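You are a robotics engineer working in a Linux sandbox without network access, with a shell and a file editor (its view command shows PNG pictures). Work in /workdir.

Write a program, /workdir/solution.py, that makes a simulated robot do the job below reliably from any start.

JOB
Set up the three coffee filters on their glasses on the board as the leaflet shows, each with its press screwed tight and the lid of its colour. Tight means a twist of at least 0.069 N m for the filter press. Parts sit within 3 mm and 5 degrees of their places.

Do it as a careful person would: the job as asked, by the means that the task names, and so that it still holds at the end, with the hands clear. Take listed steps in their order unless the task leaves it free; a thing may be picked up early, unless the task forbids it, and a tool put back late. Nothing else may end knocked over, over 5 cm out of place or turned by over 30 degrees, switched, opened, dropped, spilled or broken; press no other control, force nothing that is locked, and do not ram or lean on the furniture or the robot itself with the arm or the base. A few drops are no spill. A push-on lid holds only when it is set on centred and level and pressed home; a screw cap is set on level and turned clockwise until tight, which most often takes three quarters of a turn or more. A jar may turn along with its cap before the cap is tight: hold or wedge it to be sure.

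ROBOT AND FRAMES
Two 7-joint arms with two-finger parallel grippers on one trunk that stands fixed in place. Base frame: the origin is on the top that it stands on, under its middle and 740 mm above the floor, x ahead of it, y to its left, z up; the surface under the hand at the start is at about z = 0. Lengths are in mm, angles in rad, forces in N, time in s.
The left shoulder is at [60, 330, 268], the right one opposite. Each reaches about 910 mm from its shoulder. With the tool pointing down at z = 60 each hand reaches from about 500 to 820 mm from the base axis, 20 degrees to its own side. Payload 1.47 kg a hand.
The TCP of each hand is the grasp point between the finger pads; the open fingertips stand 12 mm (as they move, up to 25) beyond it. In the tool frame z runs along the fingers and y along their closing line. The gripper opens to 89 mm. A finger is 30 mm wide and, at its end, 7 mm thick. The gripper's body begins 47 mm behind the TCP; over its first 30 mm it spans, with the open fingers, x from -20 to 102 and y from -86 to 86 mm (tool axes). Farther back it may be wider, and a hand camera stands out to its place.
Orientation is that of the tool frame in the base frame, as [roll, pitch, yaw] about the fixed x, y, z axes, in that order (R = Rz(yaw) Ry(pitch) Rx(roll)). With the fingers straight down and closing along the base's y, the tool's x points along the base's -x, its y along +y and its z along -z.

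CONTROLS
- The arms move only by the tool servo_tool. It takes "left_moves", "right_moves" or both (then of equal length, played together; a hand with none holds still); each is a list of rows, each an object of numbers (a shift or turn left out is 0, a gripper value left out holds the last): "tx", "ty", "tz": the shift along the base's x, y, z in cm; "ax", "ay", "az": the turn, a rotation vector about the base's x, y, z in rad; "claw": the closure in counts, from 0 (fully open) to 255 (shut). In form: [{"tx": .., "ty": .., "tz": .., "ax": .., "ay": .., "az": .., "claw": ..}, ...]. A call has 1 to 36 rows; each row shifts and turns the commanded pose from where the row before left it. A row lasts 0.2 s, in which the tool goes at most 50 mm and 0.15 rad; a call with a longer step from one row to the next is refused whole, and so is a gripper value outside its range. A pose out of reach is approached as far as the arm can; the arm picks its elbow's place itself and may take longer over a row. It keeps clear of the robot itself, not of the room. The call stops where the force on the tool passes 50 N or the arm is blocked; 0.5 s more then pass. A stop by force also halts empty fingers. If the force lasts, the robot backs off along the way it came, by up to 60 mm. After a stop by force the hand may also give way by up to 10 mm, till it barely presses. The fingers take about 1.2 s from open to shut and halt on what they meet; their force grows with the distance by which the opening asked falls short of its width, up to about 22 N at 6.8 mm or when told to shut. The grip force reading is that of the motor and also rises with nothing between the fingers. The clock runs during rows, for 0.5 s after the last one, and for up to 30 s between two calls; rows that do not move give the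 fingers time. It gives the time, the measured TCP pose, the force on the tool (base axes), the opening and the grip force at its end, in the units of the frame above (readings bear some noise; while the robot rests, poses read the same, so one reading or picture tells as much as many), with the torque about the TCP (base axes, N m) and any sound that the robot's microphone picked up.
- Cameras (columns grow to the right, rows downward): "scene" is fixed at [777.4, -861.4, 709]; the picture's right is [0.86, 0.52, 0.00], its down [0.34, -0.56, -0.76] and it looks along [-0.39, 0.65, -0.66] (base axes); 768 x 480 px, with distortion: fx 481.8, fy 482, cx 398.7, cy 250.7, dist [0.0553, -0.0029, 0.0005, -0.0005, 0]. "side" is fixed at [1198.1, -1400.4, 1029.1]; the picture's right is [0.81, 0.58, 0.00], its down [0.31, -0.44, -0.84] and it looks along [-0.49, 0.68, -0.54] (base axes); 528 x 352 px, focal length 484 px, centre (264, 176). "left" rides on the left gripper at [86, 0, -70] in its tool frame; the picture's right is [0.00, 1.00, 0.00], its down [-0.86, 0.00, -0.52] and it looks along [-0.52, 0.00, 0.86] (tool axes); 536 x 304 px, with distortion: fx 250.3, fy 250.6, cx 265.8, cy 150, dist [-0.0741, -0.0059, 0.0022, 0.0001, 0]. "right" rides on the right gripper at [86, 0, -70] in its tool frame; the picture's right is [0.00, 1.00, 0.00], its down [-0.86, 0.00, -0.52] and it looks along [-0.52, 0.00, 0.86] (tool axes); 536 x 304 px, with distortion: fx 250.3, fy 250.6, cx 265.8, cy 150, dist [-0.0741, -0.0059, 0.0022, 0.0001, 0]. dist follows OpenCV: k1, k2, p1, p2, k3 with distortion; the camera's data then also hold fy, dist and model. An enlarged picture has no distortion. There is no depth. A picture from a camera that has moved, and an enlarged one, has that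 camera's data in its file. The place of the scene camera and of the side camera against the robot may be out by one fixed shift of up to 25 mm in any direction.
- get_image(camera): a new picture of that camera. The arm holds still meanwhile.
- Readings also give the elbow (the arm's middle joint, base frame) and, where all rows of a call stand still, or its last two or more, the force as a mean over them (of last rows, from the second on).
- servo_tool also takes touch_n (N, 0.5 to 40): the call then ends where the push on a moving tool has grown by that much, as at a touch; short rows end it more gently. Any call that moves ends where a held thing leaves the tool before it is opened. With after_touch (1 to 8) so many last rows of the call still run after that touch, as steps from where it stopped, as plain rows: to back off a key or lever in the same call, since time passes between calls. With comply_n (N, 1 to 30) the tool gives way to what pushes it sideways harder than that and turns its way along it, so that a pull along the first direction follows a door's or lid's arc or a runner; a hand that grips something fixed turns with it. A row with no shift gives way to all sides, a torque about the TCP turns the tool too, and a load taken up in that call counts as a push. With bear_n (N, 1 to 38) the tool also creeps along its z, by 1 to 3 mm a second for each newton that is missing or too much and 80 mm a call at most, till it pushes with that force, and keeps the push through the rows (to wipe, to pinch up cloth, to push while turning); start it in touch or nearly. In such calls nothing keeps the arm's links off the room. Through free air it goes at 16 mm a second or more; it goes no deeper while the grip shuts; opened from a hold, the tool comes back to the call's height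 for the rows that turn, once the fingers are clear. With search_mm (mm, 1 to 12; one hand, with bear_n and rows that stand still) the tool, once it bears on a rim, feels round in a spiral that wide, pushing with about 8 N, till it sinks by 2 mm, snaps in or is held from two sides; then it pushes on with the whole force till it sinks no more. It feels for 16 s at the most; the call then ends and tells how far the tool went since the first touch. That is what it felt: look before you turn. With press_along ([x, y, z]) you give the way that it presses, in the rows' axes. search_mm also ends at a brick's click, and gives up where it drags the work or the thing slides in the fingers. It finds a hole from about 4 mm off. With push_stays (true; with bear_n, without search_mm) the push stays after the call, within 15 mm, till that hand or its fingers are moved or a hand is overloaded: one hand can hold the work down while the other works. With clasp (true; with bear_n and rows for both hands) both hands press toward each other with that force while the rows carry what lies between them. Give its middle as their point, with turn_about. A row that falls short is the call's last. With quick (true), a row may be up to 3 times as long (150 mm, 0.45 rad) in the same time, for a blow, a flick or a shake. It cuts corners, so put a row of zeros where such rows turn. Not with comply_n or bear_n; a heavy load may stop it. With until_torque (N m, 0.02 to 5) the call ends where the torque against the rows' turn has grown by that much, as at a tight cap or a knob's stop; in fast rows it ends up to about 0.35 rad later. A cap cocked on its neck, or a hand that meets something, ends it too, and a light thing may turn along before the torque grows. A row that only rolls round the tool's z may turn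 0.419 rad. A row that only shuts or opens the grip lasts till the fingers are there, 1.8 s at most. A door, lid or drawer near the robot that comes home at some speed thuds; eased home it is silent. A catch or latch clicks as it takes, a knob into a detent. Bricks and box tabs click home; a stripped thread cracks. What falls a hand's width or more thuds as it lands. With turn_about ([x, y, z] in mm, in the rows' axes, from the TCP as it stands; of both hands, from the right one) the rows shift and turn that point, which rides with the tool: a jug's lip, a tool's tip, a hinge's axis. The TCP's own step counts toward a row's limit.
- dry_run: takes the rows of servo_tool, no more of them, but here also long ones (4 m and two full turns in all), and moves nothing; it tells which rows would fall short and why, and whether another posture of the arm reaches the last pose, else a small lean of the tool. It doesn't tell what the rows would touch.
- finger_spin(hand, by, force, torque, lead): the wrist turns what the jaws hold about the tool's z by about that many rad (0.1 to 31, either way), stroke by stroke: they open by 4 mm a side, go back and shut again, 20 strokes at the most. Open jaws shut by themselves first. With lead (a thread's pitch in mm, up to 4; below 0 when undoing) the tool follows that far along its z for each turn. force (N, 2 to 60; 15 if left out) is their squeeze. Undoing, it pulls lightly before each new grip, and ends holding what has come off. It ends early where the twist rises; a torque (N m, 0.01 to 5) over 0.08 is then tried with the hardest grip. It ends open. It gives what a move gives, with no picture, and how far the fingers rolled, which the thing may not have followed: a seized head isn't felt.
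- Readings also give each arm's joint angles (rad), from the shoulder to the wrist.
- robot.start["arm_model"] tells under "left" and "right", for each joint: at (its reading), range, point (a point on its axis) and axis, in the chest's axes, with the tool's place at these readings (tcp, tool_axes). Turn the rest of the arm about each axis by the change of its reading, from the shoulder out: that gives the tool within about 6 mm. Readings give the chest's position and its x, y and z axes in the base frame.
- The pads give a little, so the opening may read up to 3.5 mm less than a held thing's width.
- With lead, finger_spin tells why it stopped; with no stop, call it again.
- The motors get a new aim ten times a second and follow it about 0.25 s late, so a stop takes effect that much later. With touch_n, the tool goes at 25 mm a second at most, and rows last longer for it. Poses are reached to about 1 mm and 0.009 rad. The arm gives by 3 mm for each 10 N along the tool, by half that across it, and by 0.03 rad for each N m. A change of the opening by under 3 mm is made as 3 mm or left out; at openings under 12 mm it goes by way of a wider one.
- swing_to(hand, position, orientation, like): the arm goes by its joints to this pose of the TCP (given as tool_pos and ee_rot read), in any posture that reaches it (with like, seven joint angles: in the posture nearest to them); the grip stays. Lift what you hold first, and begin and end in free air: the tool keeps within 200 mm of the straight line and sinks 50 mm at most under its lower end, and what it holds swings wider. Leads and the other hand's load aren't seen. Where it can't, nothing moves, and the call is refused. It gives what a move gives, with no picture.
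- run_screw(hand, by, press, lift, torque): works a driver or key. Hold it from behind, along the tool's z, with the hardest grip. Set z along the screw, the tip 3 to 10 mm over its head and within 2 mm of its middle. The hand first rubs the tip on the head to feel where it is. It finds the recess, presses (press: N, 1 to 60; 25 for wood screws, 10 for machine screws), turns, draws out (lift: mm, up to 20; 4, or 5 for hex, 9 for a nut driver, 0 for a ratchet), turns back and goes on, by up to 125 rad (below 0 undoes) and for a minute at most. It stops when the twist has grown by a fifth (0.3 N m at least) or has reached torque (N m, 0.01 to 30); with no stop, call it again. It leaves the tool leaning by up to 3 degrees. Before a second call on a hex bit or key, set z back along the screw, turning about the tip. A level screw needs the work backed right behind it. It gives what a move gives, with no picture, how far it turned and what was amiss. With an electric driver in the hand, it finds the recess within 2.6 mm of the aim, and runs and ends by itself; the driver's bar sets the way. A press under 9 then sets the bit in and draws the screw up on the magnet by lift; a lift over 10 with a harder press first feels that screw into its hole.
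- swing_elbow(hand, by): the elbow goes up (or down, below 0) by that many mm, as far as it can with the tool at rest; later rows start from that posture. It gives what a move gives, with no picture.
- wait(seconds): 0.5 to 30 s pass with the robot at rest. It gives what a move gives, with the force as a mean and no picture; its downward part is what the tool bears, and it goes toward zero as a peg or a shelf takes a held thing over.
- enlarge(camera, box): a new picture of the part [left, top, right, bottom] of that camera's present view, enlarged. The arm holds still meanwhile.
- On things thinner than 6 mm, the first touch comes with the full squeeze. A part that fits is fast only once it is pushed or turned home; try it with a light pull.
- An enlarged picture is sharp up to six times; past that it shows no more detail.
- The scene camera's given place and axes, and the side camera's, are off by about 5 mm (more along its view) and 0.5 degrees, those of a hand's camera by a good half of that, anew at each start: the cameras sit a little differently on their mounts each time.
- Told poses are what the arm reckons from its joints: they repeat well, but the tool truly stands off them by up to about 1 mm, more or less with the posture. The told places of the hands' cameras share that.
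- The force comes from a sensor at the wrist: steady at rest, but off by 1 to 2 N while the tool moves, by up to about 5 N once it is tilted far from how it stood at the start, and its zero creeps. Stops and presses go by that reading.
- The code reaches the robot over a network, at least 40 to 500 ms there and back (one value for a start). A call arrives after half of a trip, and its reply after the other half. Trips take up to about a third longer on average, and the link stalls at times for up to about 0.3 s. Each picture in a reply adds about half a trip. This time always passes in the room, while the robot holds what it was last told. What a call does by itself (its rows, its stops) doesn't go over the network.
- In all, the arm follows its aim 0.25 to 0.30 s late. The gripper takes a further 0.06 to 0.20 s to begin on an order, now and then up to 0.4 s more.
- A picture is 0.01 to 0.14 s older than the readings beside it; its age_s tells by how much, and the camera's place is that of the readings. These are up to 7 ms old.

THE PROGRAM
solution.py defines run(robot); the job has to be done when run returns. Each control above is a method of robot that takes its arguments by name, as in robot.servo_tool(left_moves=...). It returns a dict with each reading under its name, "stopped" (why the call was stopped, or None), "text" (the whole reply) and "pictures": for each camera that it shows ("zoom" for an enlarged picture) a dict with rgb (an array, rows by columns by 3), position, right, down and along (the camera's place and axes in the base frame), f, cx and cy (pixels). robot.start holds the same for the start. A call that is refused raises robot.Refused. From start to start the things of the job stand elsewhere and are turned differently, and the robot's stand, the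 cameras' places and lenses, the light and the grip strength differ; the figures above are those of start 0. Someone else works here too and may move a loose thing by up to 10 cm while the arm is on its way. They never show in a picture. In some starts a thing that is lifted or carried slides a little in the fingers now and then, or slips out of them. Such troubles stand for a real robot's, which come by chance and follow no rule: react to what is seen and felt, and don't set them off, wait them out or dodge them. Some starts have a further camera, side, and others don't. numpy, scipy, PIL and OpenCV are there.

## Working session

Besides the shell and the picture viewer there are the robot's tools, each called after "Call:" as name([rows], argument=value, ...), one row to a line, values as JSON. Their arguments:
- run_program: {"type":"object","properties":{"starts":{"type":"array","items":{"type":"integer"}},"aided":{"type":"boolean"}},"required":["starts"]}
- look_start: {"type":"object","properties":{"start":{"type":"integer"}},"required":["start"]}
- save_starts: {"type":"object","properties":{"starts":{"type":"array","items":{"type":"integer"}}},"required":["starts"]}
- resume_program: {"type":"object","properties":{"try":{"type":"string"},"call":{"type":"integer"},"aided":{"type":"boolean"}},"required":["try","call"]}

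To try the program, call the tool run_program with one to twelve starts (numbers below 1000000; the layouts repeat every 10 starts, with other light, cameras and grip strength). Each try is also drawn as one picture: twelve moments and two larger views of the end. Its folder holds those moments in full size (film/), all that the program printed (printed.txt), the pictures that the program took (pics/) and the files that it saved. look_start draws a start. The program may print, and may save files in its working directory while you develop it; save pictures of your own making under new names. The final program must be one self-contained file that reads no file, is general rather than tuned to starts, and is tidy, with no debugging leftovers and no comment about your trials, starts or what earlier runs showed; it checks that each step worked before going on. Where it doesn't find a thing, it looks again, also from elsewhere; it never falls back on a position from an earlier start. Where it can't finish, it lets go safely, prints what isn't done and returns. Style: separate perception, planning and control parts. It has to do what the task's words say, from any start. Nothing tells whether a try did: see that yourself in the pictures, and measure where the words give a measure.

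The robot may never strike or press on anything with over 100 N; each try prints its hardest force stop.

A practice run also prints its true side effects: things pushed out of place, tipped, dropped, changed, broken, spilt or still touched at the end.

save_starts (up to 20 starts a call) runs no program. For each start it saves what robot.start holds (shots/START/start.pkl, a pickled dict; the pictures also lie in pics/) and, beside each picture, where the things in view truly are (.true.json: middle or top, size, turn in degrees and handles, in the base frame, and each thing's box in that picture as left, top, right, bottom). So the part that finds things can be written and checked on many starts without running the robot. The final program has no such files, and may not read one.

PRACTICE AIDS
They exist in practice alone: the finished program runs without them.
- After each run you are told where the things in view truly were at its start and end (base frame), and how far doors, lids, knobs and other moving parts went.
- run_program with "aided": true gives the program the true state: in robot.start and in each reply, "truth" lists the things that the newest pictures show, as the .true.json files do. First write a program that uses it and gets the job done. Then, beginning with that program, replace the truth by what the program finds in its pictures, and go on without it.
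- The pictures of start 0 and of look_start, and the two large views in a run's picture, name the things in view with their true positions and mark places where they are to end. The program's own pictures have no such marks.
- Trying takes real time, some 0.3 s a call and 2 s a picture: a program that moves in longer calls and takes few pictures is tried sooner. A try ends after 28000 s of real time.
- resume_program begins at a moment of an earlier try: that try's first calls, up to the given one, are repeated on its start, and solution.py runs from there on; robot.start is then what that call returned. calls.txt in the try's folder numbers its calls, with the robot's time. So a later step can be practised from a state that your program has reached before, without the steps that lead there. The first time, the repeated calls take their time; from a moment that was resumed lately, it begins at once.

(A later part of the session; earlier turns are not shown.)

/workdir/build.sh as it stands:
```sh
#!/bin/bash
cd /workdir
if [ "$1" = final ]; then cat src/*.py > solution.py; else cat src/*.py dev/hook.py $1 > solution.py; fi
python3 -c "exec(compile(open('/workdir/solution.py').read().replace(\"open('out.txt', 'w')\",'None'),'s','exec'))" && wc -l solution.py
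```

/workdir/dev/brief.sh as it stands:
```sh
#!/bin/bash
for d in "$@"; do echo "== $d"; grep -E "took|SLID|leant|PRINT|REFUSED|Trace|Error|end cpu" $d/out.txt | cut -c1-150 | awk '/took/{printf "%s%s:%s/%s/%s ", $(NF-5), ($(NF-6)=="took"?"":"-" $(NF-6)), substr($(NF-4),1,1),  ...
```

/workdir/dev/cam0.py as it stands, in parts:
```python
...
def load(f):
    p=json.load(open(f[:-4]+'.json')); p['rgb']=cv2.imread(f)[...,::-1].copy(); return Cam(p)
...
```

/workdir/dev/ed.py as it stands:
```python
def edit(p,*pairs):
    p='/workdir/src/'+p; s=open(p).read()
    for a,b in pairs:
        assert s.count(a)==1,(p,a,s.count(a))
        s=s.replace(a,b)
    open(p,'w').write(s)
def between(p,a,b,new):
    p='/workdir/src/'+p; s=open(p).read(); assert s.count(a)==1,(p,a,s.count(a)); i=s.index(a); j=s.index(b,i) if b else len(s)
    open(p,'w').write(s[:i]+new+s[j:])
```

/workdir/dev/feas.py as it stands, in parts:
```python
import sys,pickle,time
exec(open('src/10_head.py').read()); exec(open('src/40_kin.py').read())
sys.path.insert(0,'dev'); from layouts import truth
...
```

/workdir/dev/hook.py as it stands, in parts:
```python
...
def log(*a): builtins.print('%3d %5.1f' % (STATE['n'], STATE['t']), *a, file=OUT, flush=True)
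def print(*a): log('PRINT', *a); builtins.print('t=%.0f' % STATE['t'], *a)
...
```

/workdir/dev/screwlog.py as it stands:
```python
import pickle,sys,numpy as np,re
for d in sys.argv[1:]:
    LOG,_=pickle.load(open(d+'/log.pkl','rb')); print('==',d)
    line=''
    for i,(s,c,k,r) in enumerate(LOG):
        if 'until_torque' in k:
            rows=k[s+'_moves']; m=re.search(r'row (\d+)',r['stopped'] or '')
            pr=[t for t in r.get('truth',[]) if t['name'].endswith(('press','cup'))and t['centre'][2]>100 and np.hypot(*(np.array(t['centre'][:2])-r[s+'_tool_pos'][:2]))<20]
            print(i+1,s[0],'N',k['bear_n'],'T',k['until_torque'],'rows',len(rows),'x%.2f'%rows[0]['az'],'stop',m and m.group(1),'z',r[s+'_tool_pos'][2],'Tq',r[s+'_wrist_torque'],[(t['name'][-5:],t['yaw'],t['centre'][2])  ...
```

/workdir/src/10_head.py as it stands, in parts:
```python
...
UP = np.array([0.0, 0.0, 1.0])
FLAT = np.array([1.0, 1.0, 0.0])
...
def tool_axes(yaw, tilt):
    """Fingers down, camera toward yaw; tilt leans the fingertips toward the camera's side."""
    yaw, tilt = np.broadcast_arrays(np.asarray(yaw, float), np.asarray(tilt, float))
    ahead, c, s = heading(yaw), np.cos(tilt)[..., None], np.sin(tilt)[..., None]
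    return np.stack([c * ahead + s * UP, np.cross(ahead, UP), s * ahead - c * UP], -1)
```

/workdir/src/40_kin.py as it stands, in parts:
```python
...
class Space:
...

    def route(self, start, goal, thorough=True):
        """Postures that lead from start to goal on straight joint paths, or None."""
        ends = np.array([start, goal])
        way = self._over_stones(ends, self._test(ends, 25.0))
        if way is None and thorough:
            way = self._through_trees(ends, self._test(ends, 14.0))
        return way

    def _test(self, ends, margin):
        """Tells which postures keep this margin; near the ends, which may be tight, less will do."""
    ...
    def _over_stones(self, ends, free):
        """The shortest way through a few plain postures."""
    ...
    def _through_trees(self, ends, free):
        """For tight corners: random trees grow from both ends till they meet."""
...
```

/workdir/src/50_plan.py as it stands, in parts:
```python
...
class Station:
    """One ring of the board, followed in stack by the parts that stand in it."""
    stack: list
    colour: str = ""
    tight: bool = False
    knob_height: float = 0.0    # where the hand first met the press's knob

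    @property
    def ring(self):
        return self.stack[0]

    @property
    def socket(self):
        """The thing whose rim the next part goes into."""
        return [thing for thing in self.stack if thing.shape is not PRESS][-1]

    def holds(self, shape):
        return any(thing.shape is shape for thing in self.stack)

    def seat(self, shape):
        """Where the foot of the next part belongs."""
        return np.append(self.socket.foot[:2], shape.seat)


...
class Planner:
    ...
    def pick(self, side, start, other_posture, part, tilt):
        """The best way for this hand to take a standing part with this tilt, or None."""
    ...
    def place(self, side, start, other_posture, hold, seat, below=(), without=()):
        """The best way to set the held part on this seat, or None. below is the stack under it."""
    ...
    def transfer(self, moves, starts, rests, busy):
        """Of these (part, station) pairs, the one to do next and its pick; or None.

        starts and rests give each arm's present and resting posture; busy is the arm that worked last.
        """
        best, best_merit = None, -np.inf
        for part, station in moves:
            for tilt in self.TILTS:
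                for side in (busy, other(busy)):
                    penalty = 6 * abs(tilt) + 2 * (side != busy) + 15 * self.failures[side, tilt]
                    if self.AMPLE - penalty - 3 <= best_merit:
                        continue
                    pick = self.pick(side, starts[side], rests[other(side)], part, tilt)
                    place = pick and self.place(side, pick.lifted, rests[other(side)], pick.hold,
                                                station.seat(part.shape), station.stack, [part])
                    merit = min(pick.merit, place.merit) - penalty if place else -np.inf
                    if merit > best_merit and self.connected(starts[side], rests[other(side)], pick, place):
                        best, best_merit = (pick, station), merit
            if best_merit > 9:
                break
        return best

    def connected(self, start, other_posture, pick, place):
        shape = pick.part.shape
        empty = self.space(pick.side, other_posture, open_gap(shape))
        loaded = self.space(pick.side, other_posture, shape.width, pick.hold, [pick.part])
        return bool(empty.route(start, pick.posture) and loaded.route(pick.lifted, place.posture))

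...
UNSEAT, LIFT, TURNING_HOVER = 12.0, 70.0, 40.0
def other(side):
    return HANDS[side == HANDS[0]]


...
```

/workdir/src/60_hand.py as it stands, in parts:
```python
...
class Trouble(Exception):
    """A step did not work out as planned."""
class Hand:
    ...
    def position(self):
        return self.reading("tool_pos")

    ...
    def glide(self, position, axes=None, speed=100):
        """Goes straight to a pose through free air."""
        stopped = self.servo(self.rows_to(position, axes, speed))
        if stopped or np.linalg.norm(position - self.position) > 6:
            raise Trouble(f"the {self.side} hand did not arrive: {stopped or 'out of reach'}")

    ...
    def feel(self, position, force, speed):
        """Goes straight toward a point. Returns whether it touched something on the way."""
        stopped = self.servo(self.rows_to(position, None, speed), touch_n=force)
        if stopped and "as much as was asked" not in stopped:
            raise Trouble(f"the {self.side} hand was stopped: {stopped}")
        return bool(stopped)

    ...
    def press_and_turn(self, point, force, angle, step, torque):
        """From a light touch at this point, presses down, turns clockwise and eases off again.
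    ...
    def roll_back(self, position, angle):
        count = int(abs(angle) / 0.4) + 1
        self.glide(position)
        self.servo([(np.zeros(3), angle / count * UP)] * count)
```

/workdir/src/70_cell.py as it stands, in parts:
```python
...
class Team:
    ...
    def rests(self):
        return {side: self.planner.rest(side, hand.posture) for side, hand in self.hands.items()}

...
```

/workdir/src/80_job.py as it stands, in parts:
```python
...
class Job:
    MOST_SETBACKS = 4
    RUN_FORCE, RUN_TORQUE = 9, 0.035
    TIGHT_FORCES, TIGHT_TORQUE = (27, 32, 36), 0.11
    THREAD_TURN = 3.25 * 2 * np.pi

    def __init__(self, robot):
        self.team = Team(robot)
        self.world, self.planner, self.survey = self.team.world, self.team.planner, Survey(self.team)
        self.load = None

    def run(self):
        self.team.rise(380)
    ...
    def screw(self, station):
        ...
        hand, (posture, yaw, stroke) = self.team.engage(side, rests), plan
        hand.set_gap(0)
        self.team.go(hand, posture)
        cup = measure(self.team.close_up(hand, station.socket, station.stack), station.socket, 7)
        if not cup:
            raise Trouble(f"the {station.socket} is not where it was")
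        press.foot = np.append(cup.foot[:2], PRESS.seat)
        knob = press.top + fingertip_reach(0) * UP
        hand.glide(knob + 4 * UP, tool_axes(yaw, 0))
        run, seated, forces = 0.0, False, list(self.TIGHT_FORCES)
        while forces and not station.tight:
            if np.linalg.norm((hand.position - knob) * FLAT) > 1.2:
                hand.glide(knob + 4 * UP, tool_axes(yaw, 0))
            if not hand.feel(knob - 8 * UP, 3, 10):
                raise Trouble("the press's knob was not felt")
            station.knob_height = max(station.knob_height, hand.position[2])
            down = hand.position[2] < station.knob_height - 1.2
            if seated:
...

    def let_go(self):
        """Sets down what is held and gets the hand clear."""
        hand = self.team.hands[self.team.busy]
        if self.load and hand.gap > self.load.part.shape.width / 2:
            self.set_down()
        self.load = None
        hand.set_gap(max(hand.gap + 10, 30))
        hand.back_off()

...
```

```bash
cd /workdir && python3 - <<'EOF'
import sys; sys.path.insert(0,'dev')
from ed import *
between('80_job.py','        hand.glide(knob + 4 * UP, tool_axes(yaw, 0))\n        run,','    def let_go(', '''        poised, heights = (knob + 4 * UP, tool_axes(yaw, 0)), []

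        def work(force, angle, step):
            """One stroke; whether the twist ended it."""
            if not heights or np.linalg.norm((hand.position - knob) * FLAT) > 1.2:
                hand.glide(*poised)
            if not hand.feel(knob - 8 * UP, 3, 10):
                raise Trouble("the press's knob was not felt")
            heights.append(hand.position[2])
            turned, firm = hand.press_and_turn(knob, force, min(angle, stroke), step, self.TIGHT_TORQUE)
            station.turned += max(turned, 0.3)
            station.sunk += heights[-2:][0] - heights[-1]
            hand.roll_back(poised[0], turned)
            return firm

        for force in self.TIGHT_FORCES:
            goal = max(self.THREAD_TURN, station.turned + np.pi)
            while station.turned < goal - 0.1:
                work(self.RUN_FORCE, goal - station.turned, 0.35)
            if work(force, 1.2, 0.04) and station.sunk > 1.2:
                station.tight = True
                break
        hand.glide(knob + TURNING_HOVER * UP)
        if not station.tight:
            raise Trouble("the press does not come tight")

''')
edit('80_job.py',('''    RUN_FORCE, RUN_TORQUE = 9, 0.035
    TIGHT_FORCES, TIGHT_TORQUE = (27, 32, 36), 0.11
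    THREAD_TURN = 3.25 * 2 * np.pi''','''    RUN_FORCE, TIGHT_FORCES, TIGHT_TORQUE = 9, (27, 32, 36), 0.11
    THREAD_TURN = 2.98 * 2 * np.pi'''))
edit('50_plan.py',('''    knob_height: float = 0.0    # where the hand first met the press's knob''','''    turned: float = 0.0         # how far the press has been turned
    sunk: float = 0.0           # and how far it has gone down'''),
('''                    if merit > best_merit and self.connected(starts[side], rests[other(side)], pick, place):
''','''                    if merit > best_merit:
                        merit -= 0.5 * self.detours(starts[side], rests[other(side)], pick, place)
                    if merit > best_merit:
'''),
('''    def connected(self, start, other_posture, pick, place):
''','''    def detours(self, start, other_posture, pick, place):
        """How many corners the ways to the part and on to its place have."""
'''),
('''        return bool(empty.route(start, pick.posture) and loaded.route(pick.lifted, place.posture))''',
'''        there = empty.route(start, pick.posture)
        on = there and loaded.route(pick.lifted, place.posture)
        return len(there + on) - 2 if on else np.inf'''),
('if best_merit > 9:','if best_merit > 8:'))
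edit('40_kin.py',('def route(self, start, goal, thorough=True):','def route(self, start, goal):'),
('''        way = self._over_stones(ends, self._test(ends, 25.0))
        if way is None and thorough:
            way = self._through_trees(ends, self._test(ends, 14.0))
        return way
''','''        return self._over_stones(ends, self._test(ends, 25.0)) or self._through_trees(ends, self._test(ends, 14.0))
'''))
EOF
./build.sh; (python3 dev/moved.py cup 9 > tmp/m1 & python3 dev/moved.py press 9 > tmp/m2; wait; cat tmp/m1 tmp/m2)
```

```text
1949 solution.py
cup fail 0.000 tight 0.000 90
press fail 0.000 tight 0.000 90
```

```bash
cd /workdir && ./build.sh && ls runs | tail -3 && grep -n "THREAD_TURN\|detours" src/*.py
```

```text
1949 solution.py
025_start2
025_start4
025_start5
src/50_plan.py:285:                        merit -= 0.5 * self.detours(starts[side], rests[other(side)], pick, place)
src/50_plan.py:292:    def detours(self, start, other_posture, pick, place):
src/80_job.py:27:    THREAD_TURN = 2.98 * 2 * np.pi
src/80_job.py:210:            goal = max(self.THREAD_TURN, station.turned + np.pi)
```

Call:
run_program(starts=[1,6,7,8,9,20,22,24], aided=true)

```text
start 1: the program ran to its end; ended at 777 s after 494 calls; force stops 0; side effects: none; picture: runs/026_start1/film.png
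truly, at the start (base frame, mm): serving board middle [401.0, 47.0, 14.0], turned 173.0 degrees; small glass middle [556.0, -150.0, 38.0], turned -170.0 degrees; red filter cup middle [96.0, -85.0, 27.0], turned 176.0 degrees; red filter lid middle [626.0, -58.0, 21.0], turned 178.0 degrees; small glass middle [684.0, -164.0, 38.0], turned 147.0 degrees; gold filter cup middle [-24.0, -125.0, 27.0], turned 155.0 degrees; gold filter lid middle [647.0, 70.0, 21.0], turned 178.0 degrees; small glass middle [809.0, -166.0, 38.0], turned -179.0 degrees; blue filter cup middle [261.0, -132.0, 27.0], turned 148.0 degrees; blue filter lid middle [769.0, 29.0, 21.0], turned -171.0 degrees; filter press middle [173.0, 74.0, 23.0], turned 157.0 degrees; filter press middle [113.0, -1.0, 23.0], turned -142.0 degrees; filter press middle [89.0, 69.0, 23.0], turned 174.0 degrees; leaflet middle [515.0, -332.0, 133.0], turned -178.0 degrees
truly, at the end (base frame, mm): serving board middle [401.0, 47.0, 14.0], turned 173.0 degrees; small glass middle [309.0, 59.0, 58.0], turned -43.0 degrees; red filter cup middle [497.0, 37.0, 116.0], turned 83.0 degrees; red filter lid middle [498.0, 37.0, 158.0], turned -170.0 degrees; small glass middle [403.0, 48.0, 58.0], turned -113.0 degrees; gold filter cup middle [404.0, 47.0, 116.0], turned 86.0 degrees; gold filter lid middle [404.0, 47.0, 158.0], turned -170.0 degrees; small glass middle [497.0, 36.0, 58.0], turned 126.0 degrees; blue filter cup middle [308.0, 59.0, 116.0], turned 88.0 degrees; blue filter lid middle [309.0, 59.0, 158.0], turned 45.0 degrees; filter press middle [404.0, 47.0, 134.0], turned 159.0 degrees; filter press middle [497.0, 37.0, 134.0], turned 123.0 degrees; filter press middle [308.0, 59.0, 134.0],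 turned 167.0 degrees; leaflet middle [515.0, -332.0, 133.0], turned -178.0 degrees

start 6: the program ran to its end; ended at 891 s after 567 calls; force stops 0; side effects: none; picture: runs/026_start6/film.png
truly, at the start (base frame, mm): serving board middle [292.0, 297.0, 14.0], turned -150.0 degrees; small glass middle [492.0, 388.0, 38.0], turned -141.0 degrees; red filter cup middle [112.0, 27.0, 27.0], turned -134.0 degrees; red filter lid middle [355.0, 525.0, 21.0], turned -145.0 degrees; small glass middle [617.0, 372.0, 38.0], turned -156.0 degrees; gold filter cup middle [121.0, -113.0, 27.0], turned -146.0 degrees; gold filter lid middle [436.0, 447.0, 21.0], turned -116.0 degrees; small glass middle [650.0, 497.0, 38.0], turned -163.0 degrees; blue filter cup middle [214.0, 59.0, 27.0], turned -154.0 degrees; blue filter lid middle [582.0, 590.0, 21.0], turned -150.0 degrees; filter press middle [136.0, 160.0, 23.0], turned -151.0 degrees; filter press middle [22.0, 160.0, 23.0], turned -143.0 degrees; filter press middle [79.0, -49.0, 23.0], turned -125.0 degrees; leaflet middle [436.0, 61.0, 133.0], turned -135.0 degrees
truly, at the end (base frame, mm): serving board middle [292.0, 297.0, 14.0], turned -150.0 degrees; small glass middle [210.0, 250.0, 58.0], turned 47.0 degrees; red filter cup middle [377.0, 344.0, 116.0], turned 109.0 degrees; red filter lid middle [377.0, 344.0, 158.0], turned 167.0 degrees; small glass middle [293.0, 297.0, 58.0], turned -77.0 degrees; gold filter cup middle [293.0, 297.0, 116.0], turned 131.0 degrees; gold filter lid middle [293.0, 296.0, 158.0], turned -44.0 degrees; small glass middle [376.0, 344.0, 58.0], turned 135.0 degrees; blue filter cup middle [211.0, 251.0, 116.0], turned 27.0 degrees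; blue filter lid middle [211.0, 250.0, 158.0], turned 53.0 degrees; filter press middle [377.0, 344.0, 134.0], turned 86.0 degrees
t=291 Setback: the gold cup does not go into its place

start 7: the program ran to its end; ended at 1170 s after 684 calls; force stops 0; side effects: none; picture: runs/026_start7/film.png
truly, at the start (base frame, mm): serving board middle [359.0, 198.0, 14.0], turned -134.0 degrees; small glass middle [550.0, 303.0, 38.0], turned -157.0 degrees; red filter cup middle [219.0, -84.0, 27.0], turned -141.0 degrees; red filter lid middle [485.0, 472.0, 21.0], turned -154.0 degrees; small glass middle [613.0, 367.0, 38.0], turned -151.0 degrees; gold filter cup middle [102.0, -153.0, 27.0], turned -150.0 degrees; gold filter lid middle [320.0, 372.0, 21.0], turned -111.0 degrees; small glass middle [757.0, 384.0, 38.0], turned -163.0 degrees; blue filter cup middle [255.0, 0.0, 27.0], turned -135.0 degrees; blue filter lid middle [631.0, 487.0, 21.0], turned -154.0 degrees; filter press middle [154.0, 118.0, 23.0], turned -99.0 degrees; filter press middle [182.0, 41.0, 23.0], turned -114.0 degrees; leaflet middle [576.0, 49.0, 133.0], turned -146.0 degrees
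truly, at the end (base frame, mm): serving board middle [360.0, 199.0, 14.0], turned -134.0 degrees; small glass middle [294.0, 129.0, 58.0], turned -175.0 degrees; red filter cup middle [426.0, 269.0, 116.0], turned 127.0 degrees; red filter lid middle [485.0, 472.0, 21.0], turned -154.0 degrees; small glass middle [360.0, 200.0, 58.0], turned 156.0 degrees; gold filter cup middle [360.0, 201.0, 116.0], turned -125.0 degrees; gold filter lid middle [320.0, 372.0, 21.0], turned -111.0 degrees; small glass middle [425.0, 269.0, 58.0], turned -176.0 degrees; blue filter cup middle [293.0, 129.0, 116.0], turned -75.0 degrees; blue filter lid middle [631.0, 487.0, 21.0], turned -154.0 degrees; filter press middle [154.0, 118.0, 23.0], turned -99.0 degrees; filter press middle [360.0, 201.0, 134.0], turned 172.0 degrees; filter press middle [426.0, 269.0, 134.0], turned -122.0 degrees
t=656 Setback: the press does not come tight
t=781 Setback: the press does not come tight
t=910 Setback: the press does not come tight
t=1037 Setback: the press does not come tight
t=1163 Setback: the press does not come tight
t=1163 Stopped: the press does not come tight

start 8: the program ran to its end; ended at 425 s after 300 calls; force stops 0; side effects: none; picture: runs/026_start8/film.png
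truly, at the start (base frame, mm): serving board middle [381.0, 206.0, 14.0], turned -156.0 degrees; small glass middle [571.0, 308.0, 38.0], turned -130.0 degrees; red filter cup middle [191.0, -62.0, 27.0], turned -123.0 degrees; red filter lid middle [498.0, 514.0, 21.0], turned -109.0 degrees; small glass middle [621.0, 383.0, 38.0], turned -147.0 degrees; gold filter cup middle [144.0, -145.0, 27.0], turned -121.0 degrees; gold filter lid middle [507.0, 394.0, 21.0], turned -125.0 degrees; small glass middle [716.0, 449.0, 38.0], turned -124.0 degrees; blue filter cup middle [369.0, -54.0, 27.0], turned -163.0 degrees; blue filter lid middle [605.0, 511.0, 21.0], turned -134.0 degrees; filter press middle [171.0, 115.0, 23.0], turned -157.0 degrees; filter press middle [120.0, 61.0, 23.0], turned -111.0 degrees; filter press middle [46.0, -98.0, 23.0], turned -140.0 degrees; leaflet middle [647.0, 63.0, 133.0], turned -132.0 degrees
truly, at the end (base frame, mm): serving board middle [381.0, 206.0, 14.0], turned -156.0 degrees; small glass middle [294.0, 167.0, 58.0], turned 134.0 degrees; red filter cup middle [468.0, 244.0, 116.0], turned 45.0 degrees; red filter lid middle [498.0, 514.0, 21.0], turned -109.0 degrees; small glass middle [382.0, 206.0, 58.0], turned 141.0 degrees; gold filter cup middle [381.0, 207.0, 116.0], turned 71.0 degrees; gold filter lid middle [507.0, 394.0, 21.0], turned -125.0 degrees; small glass middle [468.0, 243.0, 58.0], turned 132.0 degrees; blue filter cup middle [319.0, -137.0, 27.0], turned 139.0 degrees; blue filter lid middle [605.0, 511.0, 21.0], turned -134.0 degrees; filter press middle [171.0, 115.0, 23.0], turned -157.0 degrees; filter press middle [120.0, 61.0, 23.0], turned -111.0 degrees; filter press middle [46.0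, -98.0, 23.0], turned -140.0 degrees
t=251 Setback: the left arm was stopped: stopped (left hand): the held thing left the tool; the commanded pose is now the measured one
t=289 Setback: the fingers met something on the way to the blue cup
t=337 Setback: the blue cup is not between the fingers as it should be
t=382 Setback: the blue cup is not between the fingers as it should be
t=421 Setback: the blue cup is not where it was
t=421 Stopped: the blue cup is not where it was

start 9: the program ran to its end; ended at 390 s after 271 calls; force stops 0; side effects: none; picture: runs/026_start9/film.png
truly, at the start (base frame, mm): serving board middle [332.0, -185.0, 14.0], turned -82.0 degrees; small glass middle [459.0, -69.0, 38.0], turned -110.0 degrees; red filter cup middle [433.0, -512.0, 27.0], turned -91.0 degrees; red filter lid middle [172.0, 123.0, 21.0], turned -74.0 degrees; small glass middle [468.0, 104.0, 38.0], turned -85.0 degrees; gold filter cup middle [457.0, -595.0, 27.0], turned -93.0 degrees; gold filter lid middle [195.0, -75.0, 21.0], turned -118.0 degrees; small glass middle [490.0, 196.0, 38.0], turned -58.0 degrees; blue filter cup middle [457.0, -425.0, 27.0], turned -68.0 degrees; blue filter lid middle [314.0, 229.0, 21.0], turned -57.0 degrees; filter press middle [340.0, -439.0, 23.0], turned -75.0 degrees; filter press middle [169.0, -502.0, 23.0], turned -112.0 degrees; filter press middle [301.0, -530.0, 23.0], turned -75.0 degrees; leaflet middle [636.0, -188.0, 133.0], turned -87.0 degrees
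truly, at the end (base frame, mm): serving board middle [332.0, -185.0, 14.0], turned -82.0 degrees; small glass middle [319.0, -92.0, 58.0], turned -111.0 degrees; red filter cup middle [319.0, -92.0, 116.0], turned -151.0 degrees; red filter lid middle [172.0, 123.0, 21.0], turned -74.0 degrees; small glass middle [332.0, -187.0, 58.0], turned 159.0 degrees; gold filter cup middle [386.0, -592.0, 28.0], turned -73.0 degrees; gold filter lid middle [195.0, -75.0, 21.0], turned -118.0 degrees; small glass middle [344.0, -279.0, 58.0], turned 63.0 degrees; blue filter cup middle [457.0, -425.0, 27.0], turned -68.0 degrees; blue filter lid middle [314.0, 229.0, 21.0], turned -57.0 degrees; filter press middle [340.0, -439.0, 23.0], turned -75.0 degrees; filter press middle [169.0, -502.0, 23.0], turned -112.0 degrees; filter press middle [301.0, -530.0, 23.0], turned -75.0 degrees
t=238 Setback: the right arm was stopped: stopped (right hand): the held thing left the tool; the commanded pose is now the measured one
t=280 Setback: the right hand did not arrive: stopped in row 4 (right hand): the held thing left the tool; the commanded pose is now the measured one
t=315 Setback: the gold cup is not where it was
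t=349 Setback: the gold cup is not where it was
t=386 Setback: the gold cup is not where it was
t=386 Stopped: the gold cup is not where it was

start 20: the program ran to its end; ended at 654 s after 476 calls; force stops 0; side effects: none; picture: runs/026_start20/film.png
truly, at the start (base frame, mm): serving board middle [343.0, -243.0, 14.0], turned -39.0 degrees; small glass middle [334.0, -62.0, 38.0], turned -46.0 degrees; red filter cup middle [615.0, -369.0, 27.0], turned -44.0 degrees; red filter lid middle [98.0, -123.0, 21.0], turned -18.0 degrees; small glass middle [193.0, 40.0, 38.0], turned -50.0 degrees; gold filter cup middle [725.0, -390.0, 27.0], turned -50.0 degrees; gold filter lid middle [194.0, -82.0, 21.0], turned -32.0 degrees; small glass middle [270.0, 103.0, 38.0], turned -34.0 degrees; blue filter cup middle [550.0, -269.0, 27.0], turned -38.0 degrees; blue filter lid middle [83.0, 114.0, 21.0], turned -40.0 degrees; filter press middle [441.0, -436.0, 23.0], turned -26.0 degrees; filter press middle [545.0, -510.0, 23.0], turned -36.0 degrees; filter press middle [628.0, -529.0, 23.0], turned -13.0 degrees; leaflet middle [588.0, -34.0, 133.0], turned -34.0 degrees
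truly, at the end (base frame, mm): serving board middle [343.0, -243.0, 14.0], turned -39.0 degrees; small glass middle [418.0, -301.0, 58.0], turned 0.0 degrees; red filter cup middle [270.0, -181.0, 116.0], turned 109.0 degrees; red filter lid middle [270.0, -180.0, 158.0], turned -29.0 degrees; small glass middle [344.0, -241.0, 58.0], turned 152.0 degrees; gold filter cup middle [344.0, -240.0, 116.0], turned 80.0 degrees; gold filter lid middle [344.0, -240.0, 158.0], turned -68.0 degrees; small glass middle [270.0, -182.0, 58.0], turned -75.0 degrees; blue filter cup middle [418.0, -300.0, 116.0], turned 20.0 degrees; blue filter lid middle [418.0, -299.0, 158.0], turned -144.0 degrees; filter press middle [270.0, -181.0, 134.0], turned 26.0 degrees; filter press middle [344.0, -240.0, 134.0], turned 102.0 degrees; filter press middle [418.0, -300.0, 134.0], turned -98.0 degrees

start 22: the program ran to its end; ended at 702 s after 516 calls; force stops 0; side effects: none; picture: runs/026_start22/film.png
truly, at the start (base frame, mm): serving board middle [383.0, -20.0, 14.0], turned -180.0 degrees; small glass middle [604.0, -128.0, 38.0], turned 174.0 degrees; red filter cup middle [140.0, -189.0, 27.0], turned -151.0 degrees; red filter lid middle [661.0, 105.0, 21.0], turned -162.0 degrees; small glass middle [709.0, -105.0, 38.0], turned 174.0 degrees; gold filter cup middle [5.0, -155.0, 27.0], turned -147.0 degrees; gold filter lid middle [667.0, -1.0, 21.0], turned 152.0 degrees; small glass middle [798.0, -125.0, 38.0], turned -143.0 degrees; blue filter cup middle [129.0, -86.0, 27.0], turned 157.0 degrees; blue filter lid middle [815.0, 63.0, 21.0], turned 173.0 degrees; filter press middle [178.0, 2.0, 23.0], turned -151.0 degrees;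 filter press middle [146.0, 122.0, 23.0], turned 174.0 degrees; filter press middle [17.0, 117.0, 23.0], turned -166.0 degrees; leaflet middle [507.0, -324.0, 133.0], turned -165.0 degrees
truly, at the end (base frame, mm): serving board middle [383.0, -20.0, 14.0], turned -180.0 degrees; small glass middle [289.0, -19.0, 58.0], turned -130.0 degrees; red filter cup middle [479.0, -17.0, 116.0], turned -103.0 degrees; red filter lid middle [479.0, -17.0, 158.0], turned 114.0 degrees; small glass middle [384.0, -19.0, 58.0], turned 147.0 degrees; gold filter cup middle [385.0, -18.0, 116.0], turned 56.0 degrees; gold filter lid middle [385.0, -19.0, 158.0], turned -112.0 degrees; small glass middle [479.0, -18.0, 58.0], turned 154.0 degrees; blue filter cup middle [289.0, -19.0, 116.0], turned 109.0 degrees; blue filter lid middle [289.0, -18.0, 158.0], turned 42.0 degrees; filter press middle [479.0, -17.0, 134.0], turned -157.0 degrees; filter press middle [385.0, -18.0, 134.0], turned 172.0 degrees; filter press middle [289.0, -19.0, 134.0], turned 167.0 degrees; leaflet middle [507.0, -324.0, 133.0], turned -165.0 degrees
t=114 Setback: things on the table have moved

start 24: the program ran to its end; ended at 761 s after 539 calls; force stops 0; side effects: none; picture: runs/026_start24/film.png
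truly, at the start (base frame, mm): serving board middle [382.0, 43.0, 14.0], turned -175.0 degrees; small glass middle [607.0, -169.0, 38.0], turned 163.0 degrees; red filter cup middle [137.0, -159.0, 27.0], turned -177.0 degrees; red filter lid middle [735.0, 99.0, 21.0], turned 164.0 degrees; small glass middle [698.0, -180.0, 38.0], turned -168.0 degrees; gold filter cup middle [26.0, -129.0, 27.0], turned 162.0 degrees; gold filter lid middle [625.0, -11.0, 21.0], turned -164.0 degrees; small glass middle [726.0, -84.0, 38.0], turned -167.0 degrees; blue filter cup middle [285.0, -92.0, 27.0], turned -171.0 degrees; blue filter lid middle [751.0, -2.0, 21.0], turned -155.0 degrees; filter press middle [165.0, 1.0, 23.0], turned -161.0 degrees; filter press middle [83.0, -27.0, 23.0], turned 170.0 degrees; filter press middle [70.0, 126.0, 23.0], turned -163.0 degrees; leaflet middle [387.0, -338.0, 133.0], turned -174.0 degrees
truly, at the end (base frame, mm): serving board middle [382.0, 43.0, 14.0], turned -175.0 degrees; small glass middle [289.0, 34.0, 58.0], turned -83.0 degrees; red filter cup middle [477.0, 50.0, 116.0], turned -52.0 degrees; red filter lid middle [477.0, 49.0, 158.0], turned 68.0 degrees; small glass middle [384.0, 42.0, 58.0], turned -150.0 degrees; gold filter cup middle [384.0, 41.0, 116.0], turned 55.0 degrees; gold filter lid middle [384.0, 40.0, 158.0], turned 77.0 degrees; small glass middle [478.0, 50.0, 58.0], turned 178.0 degrees; blue filter cup middle [289.0, 33.0, 116.0], turned 142.0 degrees; blue filter lid middle [289.0, 32.0, 158.0], turned 61.0 degrees; filter press middle [477.0, 50.0, 134.0], turned -49.0 degrees; filter press middle [289.0, 33.0, 134.0], turned -126.0 degrees; leaflet middle [387.0, -338.0, 133.0],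 turned -174.0 degrees
t=210 Setback: things on the table have moved
```

```bash
cd /workdir && dev/brief.sh runs/026_* | cut -c1-220
```

```text
== runs/026_start1
glass:r/15/21 glass:r/0/21 glass:r/0/22 cup-red:r/-15/20 cup-gold:r/-30/20 cup-blue:r/0/20 
196 310.6 SLID [ 0.7  0.  20.1] -0.7161972439135335
press:r/-15/20 
220 343.4 SLID [ 0.9  0.  -1.9] 0.5371479329351481
press:r/0/21 press:r/0/21 lid-red:r/0/21 lid-gold:r/0/21 lid-blue:l/15/20 
494 776.6 end cpu 67
== runs/026_start20
glass:r/0/21 glass:r/0/21 glass:r/0/21 cup-blue:r/0/20 cup-gold:r/0/20 cup-red:r/0/20 press:r/0/21 press:r/0/21 press:r/0/21 lid-blue:r/0/21 
418 584.5 SLID [0.4 0.  2.1] -0.26857396646757165
lid-gold:r/0/22 lid-red:r/15/20 
467 640.4 SLID [-1.4  0.   4.8] -0.35809862195676323
476 654.0 end cpu 39
== runs/026_start22
glass:r/15/21 
 84 113.9 PRINT Setback: things on the table have moved
glass:r/15/21 glass:r/0/22 cup-red:r/30/20 cup-gold:r/30/19 cup-blue:r/0/19 press:r/0/22 press:r/0/21 press:r/30/21 
385 524.8 SLID [-0.9  0.   1.3] -0.5371479329351481
lid-red:l/0/21 lid-gold:l/0/21 lid-blue:l/30/21 
516 701.8 end cpu 48
== runs/026_start24
glass:r/15/22 glass:r/0/21 glass:r/0/22 cup-red:l/15/20 
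156 209.7 PRINT Setback: things on the table have moved
cup-gold:l/-30/19 cup-blue:l/0/21 press:l/0/21 press:l/-15/21 press:l/52/7 
395 558.9 SLID [ 0.6  0.  -0.4] 2.2381163872297782
lid-red:l/15/21 lid-gold:l/0/21 
497 707.7 SLID [ 1.9  0.  -0.2] -5.729577951308236
504 716.1 SLID [ 2.2  0.  -0. ] -6.714349161689339
lid-blue:l/15/21 
539 760.6 end cpu 54
== runs/026_start6
glass:l/0/21 glass:l/0/21 glass:l/-15/21 
126 194.0 SLID [-0.8  0.   1.8] -0.8057218994027284
cup-red:l/-15/20 
149 227.8 SLID [-5.   0.   2.3] 2.0590670762513965
cup-gold:l/0/20 
194 290.6 PRINT Setback: the gold cup does not go into its place
cup-gold:l/15/21 cup-blue:l/15/21 press:l/15/20 press:l/-30/20 press:l/-15/7 
432 687.4 SLID [ 0.9  0.  -1.3] -0.26857396646756765
lid-red:l/0/21 
503 802.5 SLID [ 1.   0.  -0.3] -3.222887597610878
lid-gold:l/0/22 
528 834.6 SLID [0.3 0.  0.6] -2.1485917317405923
lid-blue:l/0/21 
551 866.7 SLID [1.4 0.  0. ] -5.01338070739471
558 876.2 SLID [ 0.   0.  -0.1] -2.77526432016493
567 890.6 end cpu 62
== runs/026_start7
glass:l/0/20 glass:l/0/21 
111 154.9 SLID [-2.1  0.  -2.5] 1.0742958658702932
glass:l/0/21 cup-red:l/0/21 cup-gold:l/15/20 
196 262.5 SLID [ 1.3  0.  -2.6] -2.327641042718972
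cup-blue:l/0/21 press:l/0/21 press:l/0/21 
433 656.3 PRINT Setback: the press does not come tight
495 781.0 PRINT Setback: the press does not come tight
557 909.8 PRINT Setback: the press does not come tight
619 1036.9 PRINT Setback: the press does not come tight
681 1163.3 PRINT Setback: the press does not come tight
681 1163.3 PRINT Stopped: the press does not come tight
684 1169.7 end cpu 48
== runs/026_start8
glass:l/0/21 glass:l/0/22 glass:l/0/21 cup-red:l/0/21 cup-gold:l/0/20 cup-blue:l/0/21 
185 250.9 PRINT Setback: the left arm was stopped: stopped (left hand): the held thing left the tool; the commanded pose is now the measured one
210 288.9 PRINT Setback: the fingers met something on the way to the blue cup
241 336.8 PRINT Setback: the blue cup is not between the fingers as it should be
272 382.2 PRINT Setback: the blue cup is not between the fingers as it should be
298 421.2 PRINT Setback: the blue cup is not where it was
298 421.2 PRINT Stopped: the blue cup is not where it was
300 424.8 end cpu 46
== runs/026_start9
glass:r/0/21 glass:r/0/21 glass:r/0/21 cup-red:r/0/20 cup-gold:r/0/20 
172 237.6 PRINT Setback: the right arm was stopped: stopped (right hand): the held thing left the tool; the commanded pose is now the measured one
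200 279.8 PRINT Setback: the right hand did not arrive: stopped in row 4 (right hand): the held thing left the tool; the commanded pose is now the mea
223 314.9 PRINT Setback: the gold cup is not where it was
246 348.6 PRINT Setback: the gold cup is not where it was
269 385.8 PRINT Setback: the gold cup is not where it was
269 385.8 PRINT Stopped: the gold cup is not where it was
271 390.3 end cpu 38
```

```bash
cd /workdir && python3 dev/screwlog.py runs/026_start7 | cut -c1-135 | head -32
```

```text
== runs/026_start7
261 l N 9 T 0.11 rows 14 x-0.33 stop None z 182.7 Tq [-0.05, 0.09, 0.01] [('r cup', 171.0, 116.0), ('press', 12.0, 136.0)]
268 l N 9 T 0.11 rows 14 x-0.33 stop None z 182.3 Tq [0.04, 0.1, 0.01] [('r cup', 171.0, 116.0), ('press', 110.0, 135.0)]
274 l N 9 T 0.11 rows 14 x-0.33 stop None z 181.6 Tq [-0.01, 0.07, 0.01] [('r cup', 170.0, 116.0), ('press', -154.0, 135.0)]
281 l N 9 T 0.11 rows 14 x-0.33 stop None z 180.7 Tq [-0.04, 0.13, 0.01] [('r cup', 169.0, 116.0), ('press', -58.0, 134.0)]
287 l N 9 T 0.11 rows 1 x-0.33 stop None z 180.9 Tq [0.04, 0.04, 0.05] [('r cup', 168.0, 116.0), ('press', -71.0, 134.0)]
296 l N 27 T 0.11 rows 30 x-0.04 stop None z 180.9 Tq [-0.04, 0.23, 0.04] [('r cup', 162.0, 116.0), ('press', -81.0, 134.0)]
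302 l N 9 T 0.11 rows 9 x-0.35 stop None z 181.0 Tq [0.03, 0.02, 0.04] [('r cup', 146.0, 116.0), ('press', -99.0, 134.0)]
312 l N 32 T 0.11 rows 30 x-0.04 stop None z 181.2 Tq [-0.09, 0.1, 0.04] [('r cup', 143.0, 116.0), ('press', -103.0, 134.0)]
318 l N 9 T 0.11 rows 9 x-0.35 stop None z 180.9 Tq [0.05, 0.05, 0.05] [('r cup', 127.0, 116.0), ('press', -122.0, 134.0)]
328 l N 36 T 0.11 rows 30 x-0.04 stop 3 z 181.0 Tq [0.01, 0.04, 0.0] [('r cup', 127.0, 116.0), ('press', -122.0, 134.0)]
364 l N 9 T 0.11 rows 14 x-0.33 stop None z 183.1 Tq [-0.01, 0.07, 0.02] [('r cup', -18.0, 116.0), ('press', 8.0, 136.0)]
370 l N 9 T 0.11 rows 14 x-0.33 stop None z 182.7 Tq [0.02, 0.08, 0.01] [('r cup', -20.0, 116.0), ('press', 113.0, 136.0)]
376 l N 9 T 0.11 rows 14 x-0.33 stop None z 181.9 Tq [-0.01, 0.03, 0.0] [('r cup', -23.0, 116.0), ('press', -146.0, 135.0)]
382 l N 9 T 0.11 rows 14 x-0.33 stop None z 181.0 Tq [0.1, 0.0, 0.02] [('r cup', -23.0, 116.0), ('press', -46.0, 134.0)]
388 l N 9 T 0.11 rows 1 x-0.34 stop None z 181.1 Tq [-0.07, -0.03, 0.02] [('r cup', -23.0, 116.0), ('press', -66.0, 134.0)]
397 l N 27 T 0.11 rows 30 x-0.04 stop None z 181.2 Tq [0.05, 0.24, 0.03] [('r cup', -26.0, 116.0), ('press', -81.0, 134.0)]
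403 l N 9 T 0.11 rows 9 x-0.35 stop None z 181.0 Tq [0.08, 0.02, 0.04] [('r cup', -147.0, 116.0), ('press', 156.0, 134.0)]
413 l N 32 T 0.11 rows 30 x-0.04 stop None z 181.5 Tq [-0.02, 0.2, 0.04] [('r cup', -151.0, 116.0), ('press', 152.0, 134.0)]
419 l N 9 T 0.11 rows 9 x-0.35 stop None z 180.9 Tq [0.01, 0.05, 0.04] [('r cup', 142.0, 116.0), ('press', 81.0, 134.0)]
429 l N 36 T 0.11 rows 30 x-0.04 stop None z 181.4 Tq [-0.03, 0.14, 0.04] [('r cup', 139.0, 117.0), ('press', 78.0, 135.0)]
450 l N 9 T 0.11 rows 9 x-0.35 stop None z 181.1 Tq [-0.04, 0.0, 0.04] [('r cup', 78.0, 116.0), ('press', 17.0, 134.0)]
459 l N 27 T 0.11 rows 30 x-0.04 stop None z 181.6 Tq [-0.12, 0.26, 0.04] [('r cup', 75.0, 117.0), ('press', 14.0, 135.0)]
465 l N 9 T 0.11 rows 9 x-0.35 stop None z 181.3 Tq [0.01, 0.09, 0.07] [('r cup', 57.0, 116.0), ('press', -4.0, 134.0)]
475 l N 32 T 0.11 rows 30 x-0.04 stop None z 181.6 Tq [-0.01, 0.23, 0.04] [('r cup', 55.0, 117.0), ('press', -6.0, 135.0)]
481 l N 9 T 0.11 rows 9 x-0.35 stop None z 180.9 Tq [0.0, 0.08, 0.07] [('r cup', 16.0, 116.0), ('press', -46.0, 134.0)]
491 l N 36 T 0.11 rows 30 x-0.04 stop None z 181.7 Tq [-0.06, 0.28, 0.06] [('r cup', 14.0, 117.0), ('press', -48.0, 135.0)]
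512 l N 9 T 0.11 rows 9 x-0.35 stop None z 181.1 Tq [0.0, 0.04, 0.05] [('r cup', -51.0, 116.0), ('press', -113.0, 134.0)]
521 l N 27 T 0.11 rows 30 x-0.04 stop None z 181.5 Tq [-0.01, 0.27, 0.04] [('r cup', -55.0, 117.0), ('press', -117.0, 135.0)]
527 l N 9 T 0.11 rows 9 x-0.35 stop None z 181.1 Tq [0.04, 0.04, 0.07] [('r cup', 166.0, 116.0), ('press', 105.0, 134.0)]
537 l N 32 T 0.11 rows 30 x-0.04 stop None z 181.4 Tq [-0.01, 0.29, 0.05] [('r cup', 161.0, 116.0), ('press', 100.0, 134.0)]
543 l N 9 T 0.11 rows 9 x-0.35 stop None z 181.2 Tq [-0.07, 0.01, 0.05] [('r cup', 131.0, 116.0), ('press', 69.0, 134.0)]
```

View /workdir/runs/026_start8/film.png

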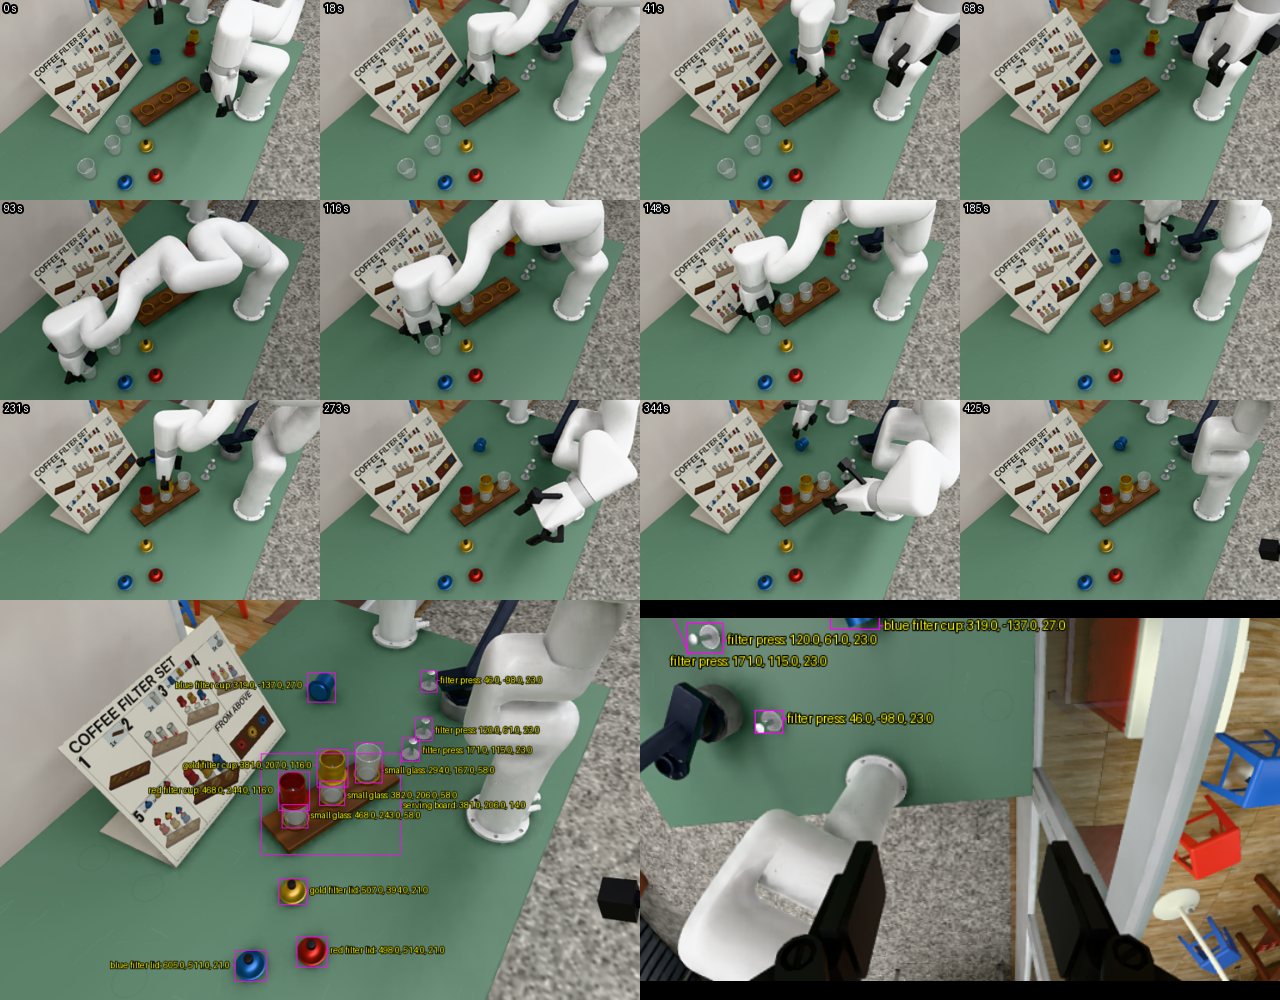

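```bash
cd /workdir && grep -n -B7 -A5 "held thing left" runs/026_start8/out.txt | cut -c1-210 | head -16; echo; grep -n -B5 -A2 "PRINT.*held thing left" runs/026_start9/out.txt | cut -c1-210; python3 - <<'EOF'
import pickle
for s,name in((8,'blue filter cup'),(9,'gold filter cup')):
    LOG,_=pickle.load(open(f'/workdir/runs/026_start{s}/log.pkl','rb')); last=None
    for i,(sd,c,k,r) in enumerate(LOG):
        for t in r.get('truth',[]):
            if t['name']==name and c in('get_image','enlarge'):
                key=(tuple(round(x/4) for x in t['centre']),round(t['tilt']/3))
                if key!=last: print(s,i+1,t['centre'],t['tilt'],t['yaw']); last=key; T=t
    print(T)
EOF
```

```text
184-181 246.6    l servo  [368.6 -53.2  47.2] F [-0.1 -0.1 -0.2] Tz 0.00 gap 48.4  
185-182 246.6 fit  blue cup moved [-0.2  0.1  0. ] tilt 0.0 match 0.56 err [ 0.4 -1.1  0. ] tilt 0
186-182 246.6 fit HELD cup moved [ 1.1  2.1 -1.3] tilt 0.8 match 0.70 err [ 1.3  0.6 -1.3] tilt 0
187-183 248.0    l servo  [368.6 -53.4  59.4] F [-0.3  0.  -1.1] Tz 0.00 gap 48.4  
188-184 249.4    l servo  [368.5 -53.5 129.2] F [ 0.2 -0.1 -1. ] Tz -0.01 gap 48.4  
189-184 249.4 took blue cup left tilt 0 merit 21
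190-184 249.4 >> put cpu 23
191:185 250.9    l swing  [379.3   2.9 165. ] F [3.9 0.8 2.3] Tz 0.01 gap 14.0 stopped (left hand): the held thing left the tool; the commanded pose is now the measured one ['heard: thud']
192:185 250.9 PRINT Setback: the left arm was stopped: stopped (left hand): the held thing left the tool; the commanded pose is now the measured one
193-185 250.9 >> let_go cpu 23
194-186 252.4    l servo  [374.6  -0.5 161.7] F [-0.1  0.1 -0.3] Tz 0.00 gap 30.0  
195-187 255.3    l servo {'touch_n': 8} [369.1  -4.  218.8] F [ 0.  -0.2 -0.5] Tz -0.02 gap 30.0  
196-187 255.3 >> find_parts cpu 23
197-187 255.3 chart 

165-170 234.4    r servo  [ 457.3 -596.1   59.6] F [ 0.8  0.4 -0.2] Tz 0.01 gap 48.2  
166-171 235.9    r servo  [ 457.  -596.2  129.6] F [ 0.9  0.3 -0.3] Tz 0.01 gap 48.2  
167-171 235.9 took gold cup right tilt 0 merit 20
168-171 235.9 >> put cpu 20
169-172 237.6    r swing  [ 469.9 -532.   152.1] F [1.9 1.1 0.4] Tz -0.01 gap 7.2 stopped (right hand): the held thing left the tool; the commanded pose is now the measured one ['heard: thud']
170:172 237.6 PRINT Setback: the right arm was stopped: stopped (right hand): the held thing left the tool; the commanded pose is now the measured one
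171-172 237.6 >> let_go cpu 20
172-173 239.1    r servo  [ 468.4 -535.7  150.9] F [0.7 0.7 0.1] Tz -0.01 gap 29.9  
--
199-197 276.8    r servo  [ 446.5 -576.1   50.9] F [0.5 0.6 0.5] Tz -0.04 gap 47.9  
200-198 276.8 fit  gold cup moved [-1.2 -1.6  0. ] tilt 0.0 match 0.53 err [-0.7 -1.3  0. ] tilt 0
201-198 276.8 fit HELD cup moved [ 0.5 -0.2  2.5] tilt 0.6 match 0.72 err [-0.  -1.7  2.5] tilt 0
202-199 278.3    r servo  [ 446.4 -576.2   62.9] F [ 0.5  0.5 -0.3] Tz -0.04 gap 47.9  
203-200 279.8    r servo  [ 446.6 -575.7  132.6] F [ 0.4  0.3 -0.1] Tz -0.03 gap 20.5 stopped in row 4 (right hand): the held thing left the tool; the commanded pose is now the measured one 
204:200 279.8 PRINT Setback: the right hand did not arrive: stopped in row 4 (right hand): the held thing left the tool; the commanded pose is now the measured one
205-200 279.8 >> let_go cpu 24
206-201 281.2    r servo  [ 446.5 -575.7  132.7] F [0.4 0.3 0. ] Tz -0.03 gap 29.9  
8 3 [369.0, -54.0, 27.0] 0 -163.0
8 182 [368.0, -53.0, 27.0] 0 -163.0
8 191 [325.0, -127.0, 28.0] 97 146.0
8 216 [331.0, -133.0, 28.0] 97 149.0
8 239 [326.0, -132.0, 27.0] 96 147.0
8 246 [317.0, -129.0, 27.0] 96 125.0
8 277 [319.0, -137.0, 27.0] 96 139.0
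{'name': 'blue filter cup', 'centre': [319.0, -137.0, 27.0], 'size': [60.0, 60.0, 54.0], 'yaw': 139.0, 'tilt': 96, 'foot_top_z': [-18.0, 73.0]}
9 3 [457.0, -595.0, 27.0] 0 -93.0
9 178 [449.0, -575.0, 27.0] 0 -86.0
9 206 [386.0, -592.0, 28.0] 97 -73.0
{'name': 'gold filter cup', 'centre': [386.0, -592.0, 28.0], 'size': [60.0, 60.0, 54.0], 'yaw': -73.0, 'tilt': 97, 'foot_top_z': [-14.0, 69.0]}
```

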